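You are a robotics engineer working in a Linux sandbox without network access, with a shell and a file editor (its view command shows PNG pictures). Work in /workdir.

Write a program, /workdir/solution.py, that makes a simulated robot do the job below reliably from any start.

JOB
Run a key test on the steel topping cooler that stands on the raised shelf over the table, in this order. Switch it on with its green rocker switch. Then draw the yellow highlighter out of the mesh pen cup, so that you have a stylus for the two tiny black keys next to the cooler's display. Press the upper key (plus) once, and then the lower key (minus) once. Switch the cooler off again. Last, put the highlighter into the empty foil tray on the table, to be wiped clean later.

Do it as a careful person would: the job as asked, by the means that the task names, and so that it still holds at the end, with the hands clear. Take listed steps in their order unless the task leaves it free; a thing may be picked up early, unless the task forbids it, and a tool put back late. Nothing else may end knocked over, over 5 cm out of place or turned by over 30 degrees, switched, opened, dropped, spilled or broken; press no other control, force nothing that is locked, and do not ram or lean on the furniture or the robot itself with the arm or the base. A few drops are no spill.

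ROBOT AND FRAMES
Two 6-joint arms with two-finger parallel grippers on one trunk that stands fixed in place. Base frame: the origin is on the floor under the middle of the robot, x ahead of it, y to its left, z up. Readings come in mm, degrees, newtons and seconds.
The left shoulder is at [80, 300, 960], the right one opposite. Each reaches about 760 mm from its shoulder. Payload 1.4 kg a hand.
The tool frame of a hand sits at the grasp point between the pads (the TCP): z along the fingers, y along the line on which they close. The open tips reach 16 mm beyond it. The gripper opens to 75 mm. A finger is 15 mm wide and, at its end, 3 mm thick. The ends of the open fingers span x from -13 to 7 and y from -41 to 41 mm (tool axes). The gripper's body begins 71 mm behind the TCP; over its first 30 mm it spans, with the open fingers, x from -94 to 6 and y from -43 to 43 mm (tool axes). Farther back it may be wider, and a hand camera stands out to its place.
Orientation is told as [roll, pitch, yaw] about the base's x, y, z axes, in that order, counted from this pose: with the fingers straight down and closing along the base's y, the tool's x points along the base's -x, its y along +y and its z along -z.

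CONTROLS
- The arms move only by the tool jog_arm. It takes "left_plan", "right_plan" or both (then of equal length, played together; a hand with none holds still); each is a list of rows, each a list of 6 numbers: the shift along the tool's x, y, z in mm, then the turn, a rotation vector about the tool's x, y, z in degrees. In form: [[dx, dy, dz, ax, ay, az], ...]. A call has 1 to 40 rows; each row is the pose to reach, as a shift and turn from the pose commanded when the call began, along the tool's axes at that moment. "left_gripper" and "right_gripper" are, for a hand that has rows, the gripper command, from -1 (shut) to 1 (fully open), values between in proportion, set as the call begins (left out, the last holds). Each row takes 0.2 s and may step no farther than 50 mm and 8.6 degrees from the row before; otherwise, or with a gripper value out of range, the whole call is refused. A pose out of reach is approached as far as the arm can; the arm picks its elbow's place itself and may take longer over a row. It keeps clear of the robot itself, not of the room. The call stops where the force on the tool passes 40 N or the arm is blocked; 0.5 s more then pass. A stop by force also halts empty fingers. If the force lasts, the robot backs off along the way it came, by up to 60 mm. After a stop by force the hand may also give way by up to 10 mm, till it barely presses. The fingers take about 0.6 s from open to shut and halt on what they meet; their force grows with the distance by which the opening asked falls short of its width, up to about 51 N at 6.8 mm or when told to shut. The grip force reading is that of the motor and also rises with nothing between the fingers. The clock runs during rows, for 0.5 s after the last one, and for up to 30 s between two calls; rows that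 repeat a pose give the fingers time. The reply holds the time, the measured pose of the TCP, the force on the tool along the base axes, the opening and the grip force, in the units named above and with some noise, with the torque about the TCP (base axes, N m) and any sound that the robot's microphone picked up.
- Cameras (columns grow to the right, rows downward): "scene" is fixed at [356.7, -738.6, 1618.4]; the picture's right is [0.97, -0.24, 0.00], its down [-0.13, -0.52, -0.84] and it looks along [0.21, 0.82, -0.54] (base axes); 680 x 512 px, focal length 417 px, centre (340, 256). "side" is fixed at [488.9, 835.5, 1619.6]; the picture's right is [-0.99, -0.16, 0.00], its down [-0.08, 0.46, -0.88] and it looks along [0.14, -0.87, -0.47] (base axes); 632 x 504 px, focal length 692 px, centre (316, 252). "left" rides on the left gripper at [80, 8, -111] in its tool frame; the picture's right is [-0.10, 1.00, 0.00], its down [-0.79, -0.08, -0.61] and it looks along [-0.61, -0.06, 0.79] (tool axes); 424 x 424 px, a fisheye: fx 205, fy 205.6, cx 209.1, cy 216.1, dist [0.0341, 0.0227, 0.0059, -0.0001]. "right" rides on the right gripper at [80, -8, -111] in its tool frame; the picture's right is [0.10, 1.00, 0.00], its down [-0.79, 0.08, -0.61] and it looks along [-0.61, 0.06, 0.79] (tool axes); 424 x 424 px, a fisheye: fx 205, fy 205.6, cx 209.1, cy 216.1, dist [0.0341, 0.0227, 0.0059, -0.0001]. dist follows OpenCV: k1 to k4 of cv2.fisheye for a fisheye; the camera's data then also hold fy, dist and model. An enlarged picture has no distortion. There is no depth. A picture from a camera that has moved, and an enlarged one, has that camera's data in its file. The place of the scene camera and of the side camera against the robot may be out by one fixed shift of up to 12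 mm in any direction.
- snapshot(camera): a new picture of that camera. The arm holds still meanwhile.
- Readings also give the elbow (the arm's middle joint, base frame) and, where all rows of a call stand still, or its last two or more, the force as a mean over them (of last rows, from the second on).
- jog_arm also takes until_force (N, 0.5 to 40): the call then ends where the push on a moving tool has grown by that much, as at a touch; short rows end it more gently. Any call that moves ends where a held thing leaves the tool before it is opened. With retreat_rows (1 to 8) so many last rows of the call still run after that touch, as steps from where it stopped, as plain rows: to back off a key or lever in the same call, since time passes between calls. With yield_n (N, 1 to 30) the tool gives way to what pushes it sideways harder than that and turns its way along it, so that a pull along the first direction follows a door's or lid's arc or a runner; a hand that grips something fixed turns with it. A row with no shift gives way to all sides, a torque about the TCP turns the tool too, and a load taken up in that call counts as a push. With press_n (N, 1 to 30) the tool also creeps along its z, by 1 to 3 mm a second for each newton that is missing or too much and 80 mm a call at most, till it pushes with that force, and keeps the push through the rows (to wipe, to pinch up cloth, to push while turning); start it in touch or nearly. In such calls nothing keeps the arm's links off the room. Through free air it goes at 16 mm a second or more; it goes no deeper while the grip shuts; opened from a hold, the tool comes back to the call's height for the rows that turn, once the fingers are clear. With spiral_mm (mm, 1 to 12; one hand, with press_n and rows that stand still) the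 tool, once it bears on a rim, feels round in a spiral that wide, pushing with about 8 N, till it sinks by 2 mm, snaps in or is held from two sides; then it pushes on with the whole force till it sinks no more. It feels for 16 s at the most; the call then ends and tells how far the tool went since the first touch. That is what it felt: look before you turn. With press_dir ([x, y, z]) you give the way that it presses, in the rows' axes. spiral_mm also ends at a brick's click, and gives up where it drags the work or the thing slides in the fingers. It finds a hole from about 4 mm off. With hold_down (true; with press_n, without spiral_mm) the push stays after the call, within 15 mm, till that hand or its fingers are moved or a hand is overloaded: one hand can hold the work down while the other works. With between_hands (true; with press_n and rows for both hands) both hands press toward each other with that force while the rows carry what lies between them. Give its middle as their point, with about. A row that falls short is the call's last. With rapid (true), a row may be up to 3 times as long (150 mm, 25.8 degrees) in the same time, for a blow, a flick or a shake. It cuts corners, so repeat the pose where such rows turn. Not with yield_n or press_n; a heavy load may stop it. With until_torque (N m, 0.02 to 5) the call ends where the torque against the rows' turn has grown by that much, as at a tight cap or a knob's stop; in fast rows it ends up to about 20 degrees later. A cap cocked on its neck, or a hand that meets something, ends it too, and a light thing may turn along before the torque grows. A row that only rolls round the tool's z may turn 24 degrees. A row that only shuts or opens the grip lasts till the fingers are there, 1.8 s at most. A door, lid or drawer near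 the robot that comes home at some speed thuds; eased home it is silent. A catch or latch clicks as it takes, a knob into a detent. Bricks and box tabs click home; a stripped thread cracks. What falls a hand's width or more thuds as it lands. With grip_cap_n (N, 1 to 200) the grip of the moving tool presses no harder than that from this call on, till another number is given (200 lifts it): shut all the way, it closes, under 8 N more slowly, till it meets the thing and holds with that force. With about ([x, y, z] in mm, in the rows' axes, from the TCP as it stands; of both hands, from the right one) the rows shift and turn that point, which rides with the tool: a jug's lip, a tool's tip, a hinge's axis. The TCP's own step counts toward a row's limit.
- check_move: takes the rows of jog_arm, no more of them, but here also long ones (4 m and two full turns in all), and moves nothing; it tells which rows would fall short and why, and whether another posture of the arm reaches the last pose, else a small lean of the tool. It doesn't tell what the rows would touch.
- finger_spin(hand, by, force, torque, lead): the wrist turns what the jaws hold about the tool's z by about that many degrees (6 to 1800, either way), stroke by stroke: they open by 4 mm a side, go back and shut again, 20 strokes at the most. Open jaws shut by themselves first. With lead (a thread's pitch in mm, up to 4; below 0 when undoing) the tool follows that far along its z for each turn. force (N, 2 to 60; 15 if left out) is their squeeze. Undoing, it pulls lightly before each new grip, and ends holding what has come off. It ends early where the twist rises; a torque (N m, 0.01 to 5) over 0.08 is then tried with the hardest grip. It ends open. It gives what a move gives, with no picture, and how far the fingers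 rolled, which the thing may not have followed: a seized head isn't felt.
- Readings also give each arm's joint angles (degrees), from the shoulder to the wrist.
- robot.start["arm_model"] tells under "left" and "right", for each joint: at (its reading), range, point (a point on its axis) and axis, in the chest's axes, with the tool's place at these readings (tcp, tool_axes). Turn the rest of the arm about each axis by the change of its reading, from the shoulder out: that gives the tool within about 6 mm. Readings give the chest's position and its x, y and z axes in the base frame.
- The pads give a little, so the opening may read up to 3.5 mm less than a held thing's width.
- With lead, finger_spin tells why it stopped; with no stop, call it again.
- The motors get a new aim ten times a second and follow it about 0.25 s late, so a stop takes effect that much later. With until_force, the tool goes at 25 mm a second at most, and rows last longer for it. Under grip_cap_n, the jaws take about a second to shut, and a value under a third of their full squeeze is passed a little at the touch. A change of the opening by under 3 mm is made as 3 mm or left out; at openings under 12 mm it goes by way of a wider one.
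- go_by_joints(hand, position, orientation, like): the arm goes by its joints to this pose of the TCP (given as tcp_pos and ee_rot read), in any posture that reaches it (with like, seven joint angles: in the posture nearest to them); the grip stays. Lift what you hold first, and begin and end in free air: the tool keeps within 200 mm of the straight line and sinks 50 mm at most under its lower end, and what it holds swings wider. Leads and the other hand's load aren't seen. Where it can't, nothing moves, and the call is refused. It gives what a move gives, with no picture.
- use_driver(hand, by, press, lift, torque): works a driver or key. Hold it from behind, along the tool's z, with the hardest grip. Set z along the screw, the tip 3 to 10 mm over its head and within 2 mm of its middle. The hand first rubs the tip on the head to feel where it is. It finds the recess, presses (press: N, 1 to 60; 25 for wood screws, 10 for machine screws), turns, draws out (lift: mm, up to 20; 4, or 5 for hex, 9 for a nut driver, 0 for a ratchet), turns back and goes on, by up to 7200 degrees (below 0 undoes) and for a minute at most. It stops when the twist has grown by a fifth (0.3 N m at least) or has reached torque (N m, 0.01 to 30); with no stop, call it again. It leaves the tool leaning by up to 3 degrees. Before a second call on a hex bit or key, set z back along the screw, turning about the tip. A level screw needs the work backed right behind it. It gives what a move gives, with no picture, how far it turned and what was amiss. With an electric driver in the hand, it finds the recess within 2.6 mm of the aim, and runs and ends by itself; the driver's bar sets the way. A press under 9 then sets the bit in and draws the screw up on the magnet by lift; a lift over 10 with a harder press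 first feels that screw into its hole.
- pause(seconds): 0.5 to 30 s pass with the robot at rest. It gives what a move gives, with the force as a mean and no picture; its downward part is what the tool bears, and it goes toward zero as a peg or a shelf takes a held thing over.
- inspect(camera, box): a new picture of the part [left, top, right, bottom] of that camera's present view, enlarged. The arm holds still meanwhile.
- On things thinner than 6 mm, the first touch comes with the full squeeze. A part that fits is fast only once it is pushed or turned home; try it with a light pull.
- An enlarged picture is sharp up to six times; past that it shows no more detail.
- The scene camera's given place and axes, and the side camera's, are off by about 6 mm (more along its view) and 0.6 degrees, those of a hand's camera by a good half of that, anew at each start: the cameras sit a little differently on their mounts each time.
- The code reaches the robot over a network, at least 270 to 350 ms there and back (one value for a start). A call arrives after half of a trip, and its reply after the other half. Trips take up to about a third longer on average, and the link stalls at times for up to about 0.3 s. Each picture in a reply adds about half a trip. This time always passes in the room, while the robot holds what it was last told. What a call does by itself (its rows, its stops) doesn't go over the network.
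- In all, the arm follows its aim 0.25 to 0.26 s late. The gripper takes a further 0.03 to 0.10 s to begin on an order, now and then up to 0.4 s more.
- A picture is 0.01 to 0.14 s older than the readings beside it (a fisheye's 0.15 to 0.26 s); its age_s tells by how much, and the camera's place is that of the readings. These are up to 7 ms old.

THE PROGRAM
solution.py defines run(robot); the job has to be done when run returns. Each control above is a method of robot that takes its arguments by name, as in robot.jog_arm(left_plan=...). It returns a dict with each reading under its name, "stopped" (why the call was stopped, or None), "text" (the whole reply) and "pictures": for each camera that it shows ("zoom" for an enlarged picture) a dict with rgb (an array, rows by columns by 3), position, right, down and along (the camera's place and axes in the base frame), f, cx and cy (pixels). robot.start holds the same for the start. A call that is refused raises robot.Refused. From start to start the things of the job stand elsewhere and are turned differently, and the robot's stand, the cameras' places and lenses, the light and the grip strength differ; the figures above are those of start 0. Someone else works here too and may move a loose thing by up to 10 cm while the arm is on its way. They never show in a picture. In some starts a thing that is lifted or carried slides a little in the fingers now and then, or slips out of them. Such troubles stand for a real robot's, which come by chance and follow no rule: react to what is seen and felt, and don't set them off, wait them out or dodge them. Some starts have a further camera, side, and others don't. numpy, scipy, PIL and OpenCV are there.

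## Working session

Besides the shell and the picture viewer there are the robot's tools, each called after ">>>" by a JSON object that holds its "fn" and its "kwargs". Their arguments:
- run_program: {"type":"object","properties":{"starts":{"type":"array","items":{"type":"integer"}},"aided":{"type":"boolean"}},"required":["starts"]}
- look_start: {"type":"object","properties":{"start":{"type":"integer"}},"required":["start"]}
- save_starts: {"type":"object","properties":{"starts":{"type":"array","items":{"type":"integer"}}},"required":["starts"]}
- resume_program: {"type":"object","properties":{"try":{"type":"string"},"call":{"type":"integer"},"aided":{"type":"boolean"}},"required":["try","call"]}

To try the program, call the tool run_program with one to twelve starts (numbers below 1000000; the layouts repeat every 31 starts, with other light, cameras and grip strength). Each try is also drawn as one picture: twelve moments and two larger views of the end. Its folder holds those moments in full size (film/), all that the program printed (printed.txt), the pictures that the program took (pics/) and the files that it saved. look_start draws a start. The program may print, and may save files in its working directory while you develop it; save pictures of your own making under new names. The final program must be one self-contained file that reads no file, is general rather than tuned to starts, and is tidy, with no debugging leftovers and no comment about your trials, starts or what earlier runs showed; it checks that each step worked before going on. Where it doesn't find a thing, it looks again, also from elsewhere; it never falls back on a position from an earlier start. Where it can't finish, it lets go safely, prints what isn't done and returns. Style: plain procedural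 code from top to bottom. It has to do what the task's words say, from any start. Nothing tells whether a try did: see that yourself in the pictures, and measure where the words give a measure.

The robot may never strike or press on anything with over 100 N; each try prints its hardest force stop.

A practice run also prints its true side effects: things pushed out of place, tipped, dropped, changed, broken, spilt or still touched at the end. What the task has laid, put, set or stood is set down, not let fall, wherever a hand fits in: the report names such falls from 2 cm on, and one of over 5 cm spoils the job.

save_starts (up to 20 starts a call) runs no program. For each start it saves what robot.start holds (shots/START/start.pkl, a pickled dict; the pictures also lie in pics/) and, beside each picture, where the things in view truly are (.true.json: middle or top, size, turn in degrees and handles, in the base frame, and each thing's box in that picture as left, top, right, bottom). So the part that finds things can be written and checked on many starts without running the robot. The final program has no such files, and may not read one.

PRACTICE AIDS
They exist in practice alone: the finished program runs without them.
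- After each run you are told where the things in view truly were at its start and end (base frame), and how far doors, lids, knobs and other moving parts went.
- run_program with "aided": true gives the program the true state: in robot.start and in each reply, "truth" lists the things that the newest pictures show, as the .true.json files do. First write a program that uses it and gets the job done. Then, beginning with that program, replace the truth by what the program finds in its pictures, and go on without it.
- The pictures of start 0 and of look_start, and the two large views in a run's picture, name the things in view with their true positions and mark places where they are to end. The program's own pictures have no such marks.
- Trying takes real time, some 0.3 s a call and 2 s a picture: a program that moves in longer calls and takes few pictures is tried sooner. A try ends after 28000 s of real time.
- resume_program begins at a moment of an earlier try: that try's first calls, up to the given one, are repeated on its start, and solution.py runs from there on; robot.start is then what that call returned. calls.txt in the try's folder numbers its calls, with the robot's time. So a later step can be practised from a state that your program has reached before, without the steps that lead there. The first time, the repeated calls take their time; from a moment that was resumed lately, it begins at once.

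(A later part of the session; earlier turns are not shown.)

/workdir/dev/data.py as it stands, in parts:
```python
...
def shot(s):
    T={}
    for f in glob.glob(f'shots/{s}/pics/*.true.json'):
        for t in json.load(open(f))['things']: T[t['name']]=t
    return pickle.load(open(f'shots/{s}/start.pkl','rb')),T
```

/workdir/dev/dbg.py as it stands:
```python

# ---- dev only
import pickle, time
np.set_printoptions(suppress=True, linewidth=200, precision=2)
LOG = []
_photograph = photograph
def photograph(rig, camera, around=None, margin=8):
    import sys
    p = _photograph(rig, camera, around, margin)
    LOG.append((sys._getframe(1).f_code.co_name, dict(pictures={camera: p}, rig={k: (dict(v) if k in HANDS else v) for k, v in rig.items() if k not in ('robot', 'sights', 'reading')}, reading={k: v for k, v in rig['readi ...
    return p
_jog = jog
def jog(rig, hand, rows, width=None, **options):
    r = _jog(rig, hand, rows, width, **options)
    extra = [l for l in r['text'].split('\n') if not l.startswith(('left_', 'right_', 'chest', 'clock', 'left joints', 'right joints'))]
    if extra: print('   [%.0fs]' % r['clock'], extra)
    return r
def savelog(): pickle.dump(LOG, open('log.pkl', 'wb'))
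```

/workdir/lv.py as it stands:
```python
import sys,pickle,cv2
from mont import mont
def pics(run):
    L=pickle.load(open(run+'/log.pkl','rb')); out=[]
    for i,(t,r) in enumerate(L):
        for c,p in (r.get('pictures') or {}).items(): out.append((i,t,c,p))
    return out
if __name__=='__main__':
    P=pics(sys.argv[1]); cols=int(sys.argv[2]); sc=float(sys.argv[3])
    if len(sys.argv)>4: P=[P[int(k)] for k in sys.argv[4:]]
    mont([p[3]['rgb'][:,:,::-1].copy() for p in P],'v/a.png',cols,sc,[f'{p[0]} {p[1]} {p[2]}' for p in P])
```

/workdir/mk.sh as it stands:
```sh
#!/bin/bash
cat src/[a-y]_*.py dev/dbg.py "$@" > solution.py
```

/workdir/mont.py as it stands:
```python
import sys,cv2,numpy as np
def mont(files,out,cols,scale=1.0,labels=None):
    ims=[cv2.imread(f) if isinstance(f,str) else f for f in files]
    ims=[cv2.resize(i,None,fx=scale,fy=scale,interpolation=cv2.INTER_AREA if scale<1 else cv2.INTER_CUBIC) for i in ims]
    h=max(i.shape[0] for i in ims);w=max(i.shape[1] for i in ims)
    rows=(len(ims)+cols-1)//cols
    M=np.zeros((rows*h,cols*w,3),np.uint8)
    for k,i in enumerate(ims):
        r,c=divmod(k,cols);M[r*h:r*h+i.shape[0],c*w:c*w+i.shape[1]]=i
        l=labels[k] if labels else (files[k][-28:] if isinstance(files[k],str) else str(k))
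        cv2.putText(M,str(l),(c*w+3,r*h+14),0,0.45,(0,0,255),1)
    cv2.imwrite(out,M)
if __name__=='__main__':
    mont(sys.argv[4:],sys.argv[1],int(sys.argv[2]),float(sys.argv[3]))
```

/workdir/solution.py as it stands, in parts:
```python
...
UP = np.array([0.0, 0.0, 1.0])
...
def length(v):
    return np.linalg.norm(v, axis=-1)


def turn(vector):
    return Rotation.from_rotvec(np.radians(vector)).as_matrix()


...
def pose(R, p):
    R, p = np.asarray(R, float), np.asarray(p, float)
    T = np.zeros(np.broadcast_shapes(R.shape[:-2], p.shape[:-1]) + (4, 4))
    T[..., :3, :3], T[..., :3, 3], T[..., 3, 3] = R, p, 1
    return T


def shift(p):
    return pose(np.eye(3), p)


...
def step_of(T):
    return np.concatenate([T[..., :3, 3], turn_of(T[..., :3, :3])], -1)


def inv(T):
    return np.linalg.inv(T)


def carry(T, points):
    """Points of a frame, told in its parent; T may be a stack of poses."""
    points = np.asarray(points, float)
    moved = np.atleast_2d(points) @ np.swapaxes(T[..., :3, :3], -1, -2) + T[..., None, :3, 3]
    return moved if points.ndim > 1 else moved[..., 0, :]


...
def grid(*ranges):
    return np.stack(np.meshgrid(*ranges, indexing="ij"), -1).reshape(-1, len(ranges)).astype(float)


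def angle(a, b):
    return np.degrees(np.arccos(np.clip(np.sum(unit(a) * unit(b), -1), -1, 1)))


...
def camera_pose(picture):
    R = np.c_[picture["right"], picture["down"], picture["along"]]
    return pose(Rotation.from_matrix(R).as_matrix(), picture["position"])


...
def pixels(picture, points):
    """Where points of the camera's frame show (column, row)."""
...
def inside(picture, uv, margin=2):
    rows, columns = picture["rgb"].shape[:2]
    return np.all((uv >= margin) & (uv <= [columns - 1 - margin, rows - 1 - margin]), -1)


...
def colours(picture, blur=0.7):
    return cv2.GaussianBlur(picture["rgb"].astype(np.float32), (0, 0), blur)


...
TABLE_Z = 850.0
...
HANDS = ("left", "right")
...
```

View /workdir/v/a.png

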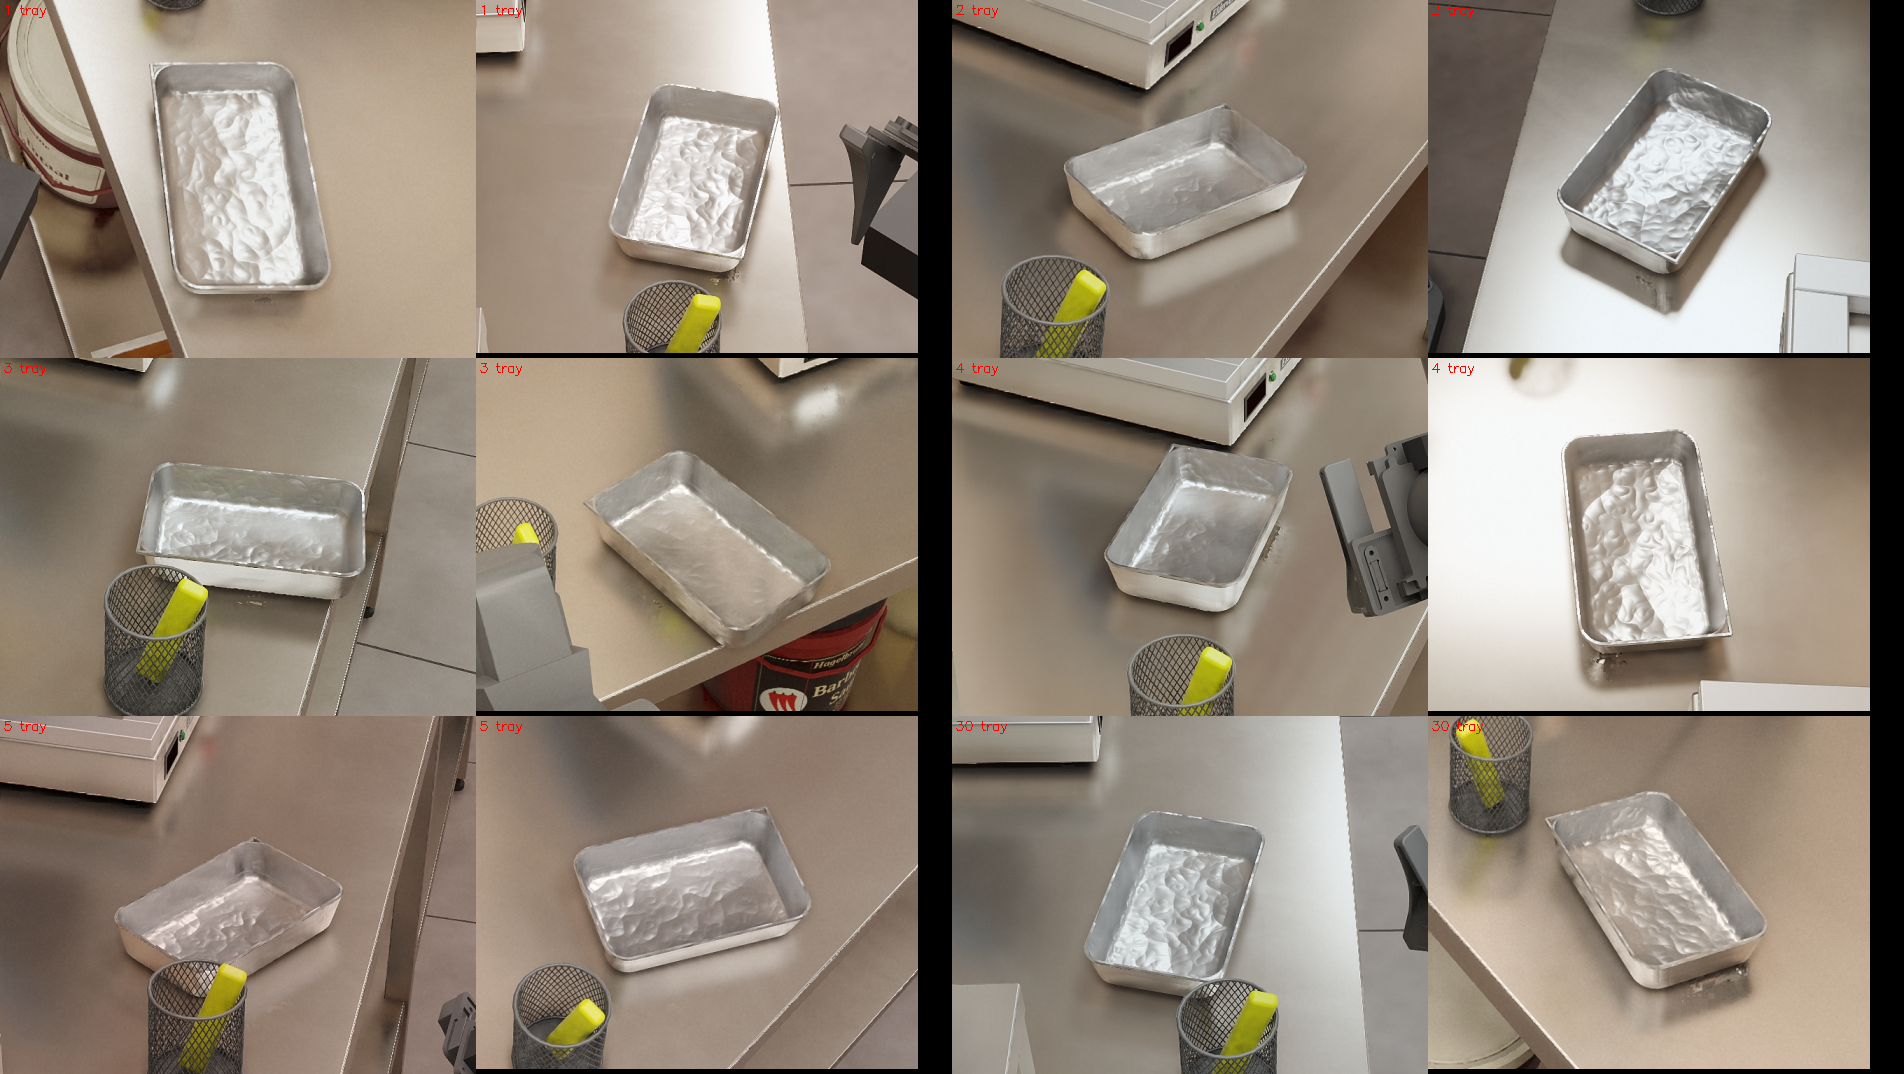

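```bash
cd /workdir && cat > src/d_tray.py <<'E'

# ---------------------------------------------------------------- the tray in pictures
# Its frame lies in the middle of its floor, x along it.

TRAY_RIM = np.array([99.0, 64.0, 42.0])


def search_tray(picture, middle, radius):
    """The tray's pose within a radius of a place on the table, and how plainly all four sides of its rim show (0 to 1)."""
    cell = 1.5
    half = int((radius + 125) / cell)
    size = 2 * half + 1
    cells = grid(np.arange(-half, half + 1), np.arange(-half, half + 1))[:, ::-1] * cell
    plane = np.c_[middle[:2] + cells, np.full(len(cells), TABLE_Z + TRAY_RIM[2])]
    uv = pixels(picture, carry(inv(picture["pose"]), plane)).reshape(size, size, 2)
    top = cv2.remap(np.log(colours(picture) + 30), uv.astype(np.float32), None, cv2.INTER_CUBIC)
    down, across = np.gradient(cv2.GaussianBlur(top, (0, 0), 0.6), axis=(0, 1))
    doubled = ndimage.gaussian_filter(((across + 1j * down) ** 2).mean(2), 1.0) * inside(picture, uv, 4)
    strength = np.abs(doubled) / (np.abs(doubled) + 0.012 ** 2)
    near = (length(cells) < radius).reshape(size, size)
    best = (None, 0.0)
    for yaw in np.arange(0, 180, 1.5):
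        level = cv2.getRotationMatrix2D((half, half), yaw, 1)
        agree = np.cos(np.angle(doubled) - np.radians(2 * yaw))
        score = near
        for axis, sign in ((0, 1), (1, -1)):
            edges = cv2.warpAffine((strength * np.maximum(sign * agree, 0) ** 6).astype(np.float32), level, (size, size))
            side = ndimage.uniform_filter1d(edges, int(2 * (TRAY_RIM[1 - axis] - 16) / cell), axis)
            side = ndimage.maximum_filter1d(side, 3, 1 - axis).clip(0)
            away = round(TRAY_RIM[axis] / cell)
            score = score * np.roll(side, away, 1 - axis) * np.roll(side, -away, 1 - axis)
        if score.max() ** 0.25 > best[1]:
            spot = pose(turn(yaw * UP), np.r_[middle[:2], TABLE_Z]) @ shift(np.r_[cells[score.argmax()], 0])
            best = (spot, score.max() ** 0.25)
    return best

E
./mk.sh && cat > t11.py <<'E'
from solution import *
import lv, dev.data as D
def ev(p,tr):
    p=dict(p,pose=camera_pose(p)); sw=tr['topping cooler power switch']; yaw=np.degrees(np.arctan2(-sw['axis'][0],sw['axis'][1])); P=pose(turn(yaw*UP),sw['centre'])
    t=time.time(); T,s=search_tray(p,carry(P,[-130,-480,0]),330); c=tr['foil tray']
    return '%.2f %4.0f %4.0f (%.1fs)'%(s,length(T[:2,3]-c['centre'][:2]),(step_of(T)[5]-c['yaw']+90)%180-90,time.time()-t)
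for s in (1,2,3,4,5,30):
    st,tr=D.shot(s); print(s,[(t,ev(p,tr)) for i,t,c,p in lv.pics(f'runs/004_start{s}') if t in('tray','fixed')])
for s in range(0,24):
    st,tr=D.shot(s)
    if 'foil tray' in tr and 'topping cooler power switch' in tr: print(s,[(c,ev(p,tr)) for c,p in st['pictures'].items() if c not in HANDS])
E
python3 t11.py
```

```text
1 [('fixed', '0.73    6    2 (2.3s)'), ('tray', '0.89    3    3 (1.9s)'), ('fixed', '0.79    4    2 (2.1s)'), ('tray', '0.86    6    2 (1.9s)')]
2 [('fixed', '0.59   12   -2 (2.2s)'), ('tray', '0.78   11   -0 (2.0s)'), ('fixed', '0.82   16   -0 (2.1s)'), ('tray', '0.88   17   -2 (1.9s)')]
3 [('fixed', '0.79   12    0 (2.1s)'), ('tray', '0.82   13    2 (1.8s)'), ('fixed', '0.63   17    0 (2.1s)'), ('tray', '0.73   16    2 (1.8s)')]
4 [('fixed', '0.71   17    1 (2.1s)'), ('tray', '0.86   17    0 (1.9s)'), ('fixed', '0.82   12    0 (2.0s)'), ('tray', '0.89   12    0 (1.7s)')]
5 [('fixed', '0.53   42   -2 (2.1s)'), ('tray', '0.71   42   -2 (1.9s)'), ('fixed', '0.83   10    0 (2.2s)'), ('tray', '0.88   11   -2 (1.9s)')]
30 [('fixed', '0.77   18    2 (2.2s)'), ('tray', '0.82   17    2 (2.0s)'), ('fixed', '0.69    6    0 (2.1s)'), ('tray', '0.78    7    2 (1.9s)')]
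0 [('scene', '0.54   21    0 (2.3s)'), ('side', '0.66   20    0 (2.1s)')]
1 [('scene', '0.74    4    3 (2.1s)'), ('side', '0.79    4    2 (2.2s)')]
2 [('scene', '0.40  115   25 (2.2s)'), ('side', '0.74   17   -0 (2.2s)')]
3 [('scene', '0.72   13    0 (2.2s)'), ('side', '0.63   17    0 (2.1s)')]
4 [('scene', '0.64   16    3 (2.1s)'), ('side', '0.82   12    0 (2.2s)')]
5 [('scene', '0.55   43    0 (2.2s)'), ('side', '0.78   10    0 (2.2s)')]
6 [('scene', '0.59   45    0 (2.2s)'), ('side', '0.79    6   -1 (2.2s)')]
7 [('scene', '0.76    7   -1 (2.3s)'), ('side', '0.77    9   -1 (2.1s)')]
8 [('scene', '0.63   13   -2 (2.2s)'), ('side', '0.59    8    2 (2.2s)')]
9 [('scene', '0.67   18    0 (2.2s)'), ('side', '0.46   17   -2 (2.0s)')]
10 [('scene', '0.51   18    0 (2.3s)'), ('side', '0.72    6   -2 (2.3s)')]
11 [('scene', '0.41  214  -46 (2.2s)'), ('side', '0.59   14   -1 (2.3s)')]
12 [('scene', '0.53    6   -2 (2.3s)'), ('side', '0.84   14   -0 (2.2s)')]
13 [('scene', '0.47   55   -1 (2.1s)'), ('side', '0.54  119  -12 (2.1s)')]
14 [('scene', '0.68    2    0 (2.0s)'), ('side', '0.78    9    0 (2.1s)')]
15 [('scene', '0.80   12   -2 (2.1s)'), ('side', '0.54   36   -0 (2.3s)')]
16 [('scene', '0.51  183   14 (2.0s)'), ('side', '0.78    7    1 (2.0s)')]
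17 [('scene', '0.48   27   -2 (2.1s)'), ('side', '0.69   11   -1 (2.1s)')]
18 [('scene', '0.79   22    2 (2.3s)'), ('side', '0.83    4    0 (2.2s)')]
19 [('scene', '0.42   18    1 (2.2s)'), ('side', '0.47  137  -56 (2.3s)')]
20 [('scene', '0.74    5    0 (2.3s)'), ('side', '0.51   73   88 (2.2s)')]
21 [('scene', '0.74   18    0 (2.0s)'), ('side', '0.89    4    0 (2.0s)')]
22 [('scene', '0.79   13   -2 (1.9s)'), ('side', '0.68    4   -0 (2.1s)')]
23 [('scene', '0.80   11   -0 (2.0s)'), ('side', '0.63   70    2 (2.1s)')]
```

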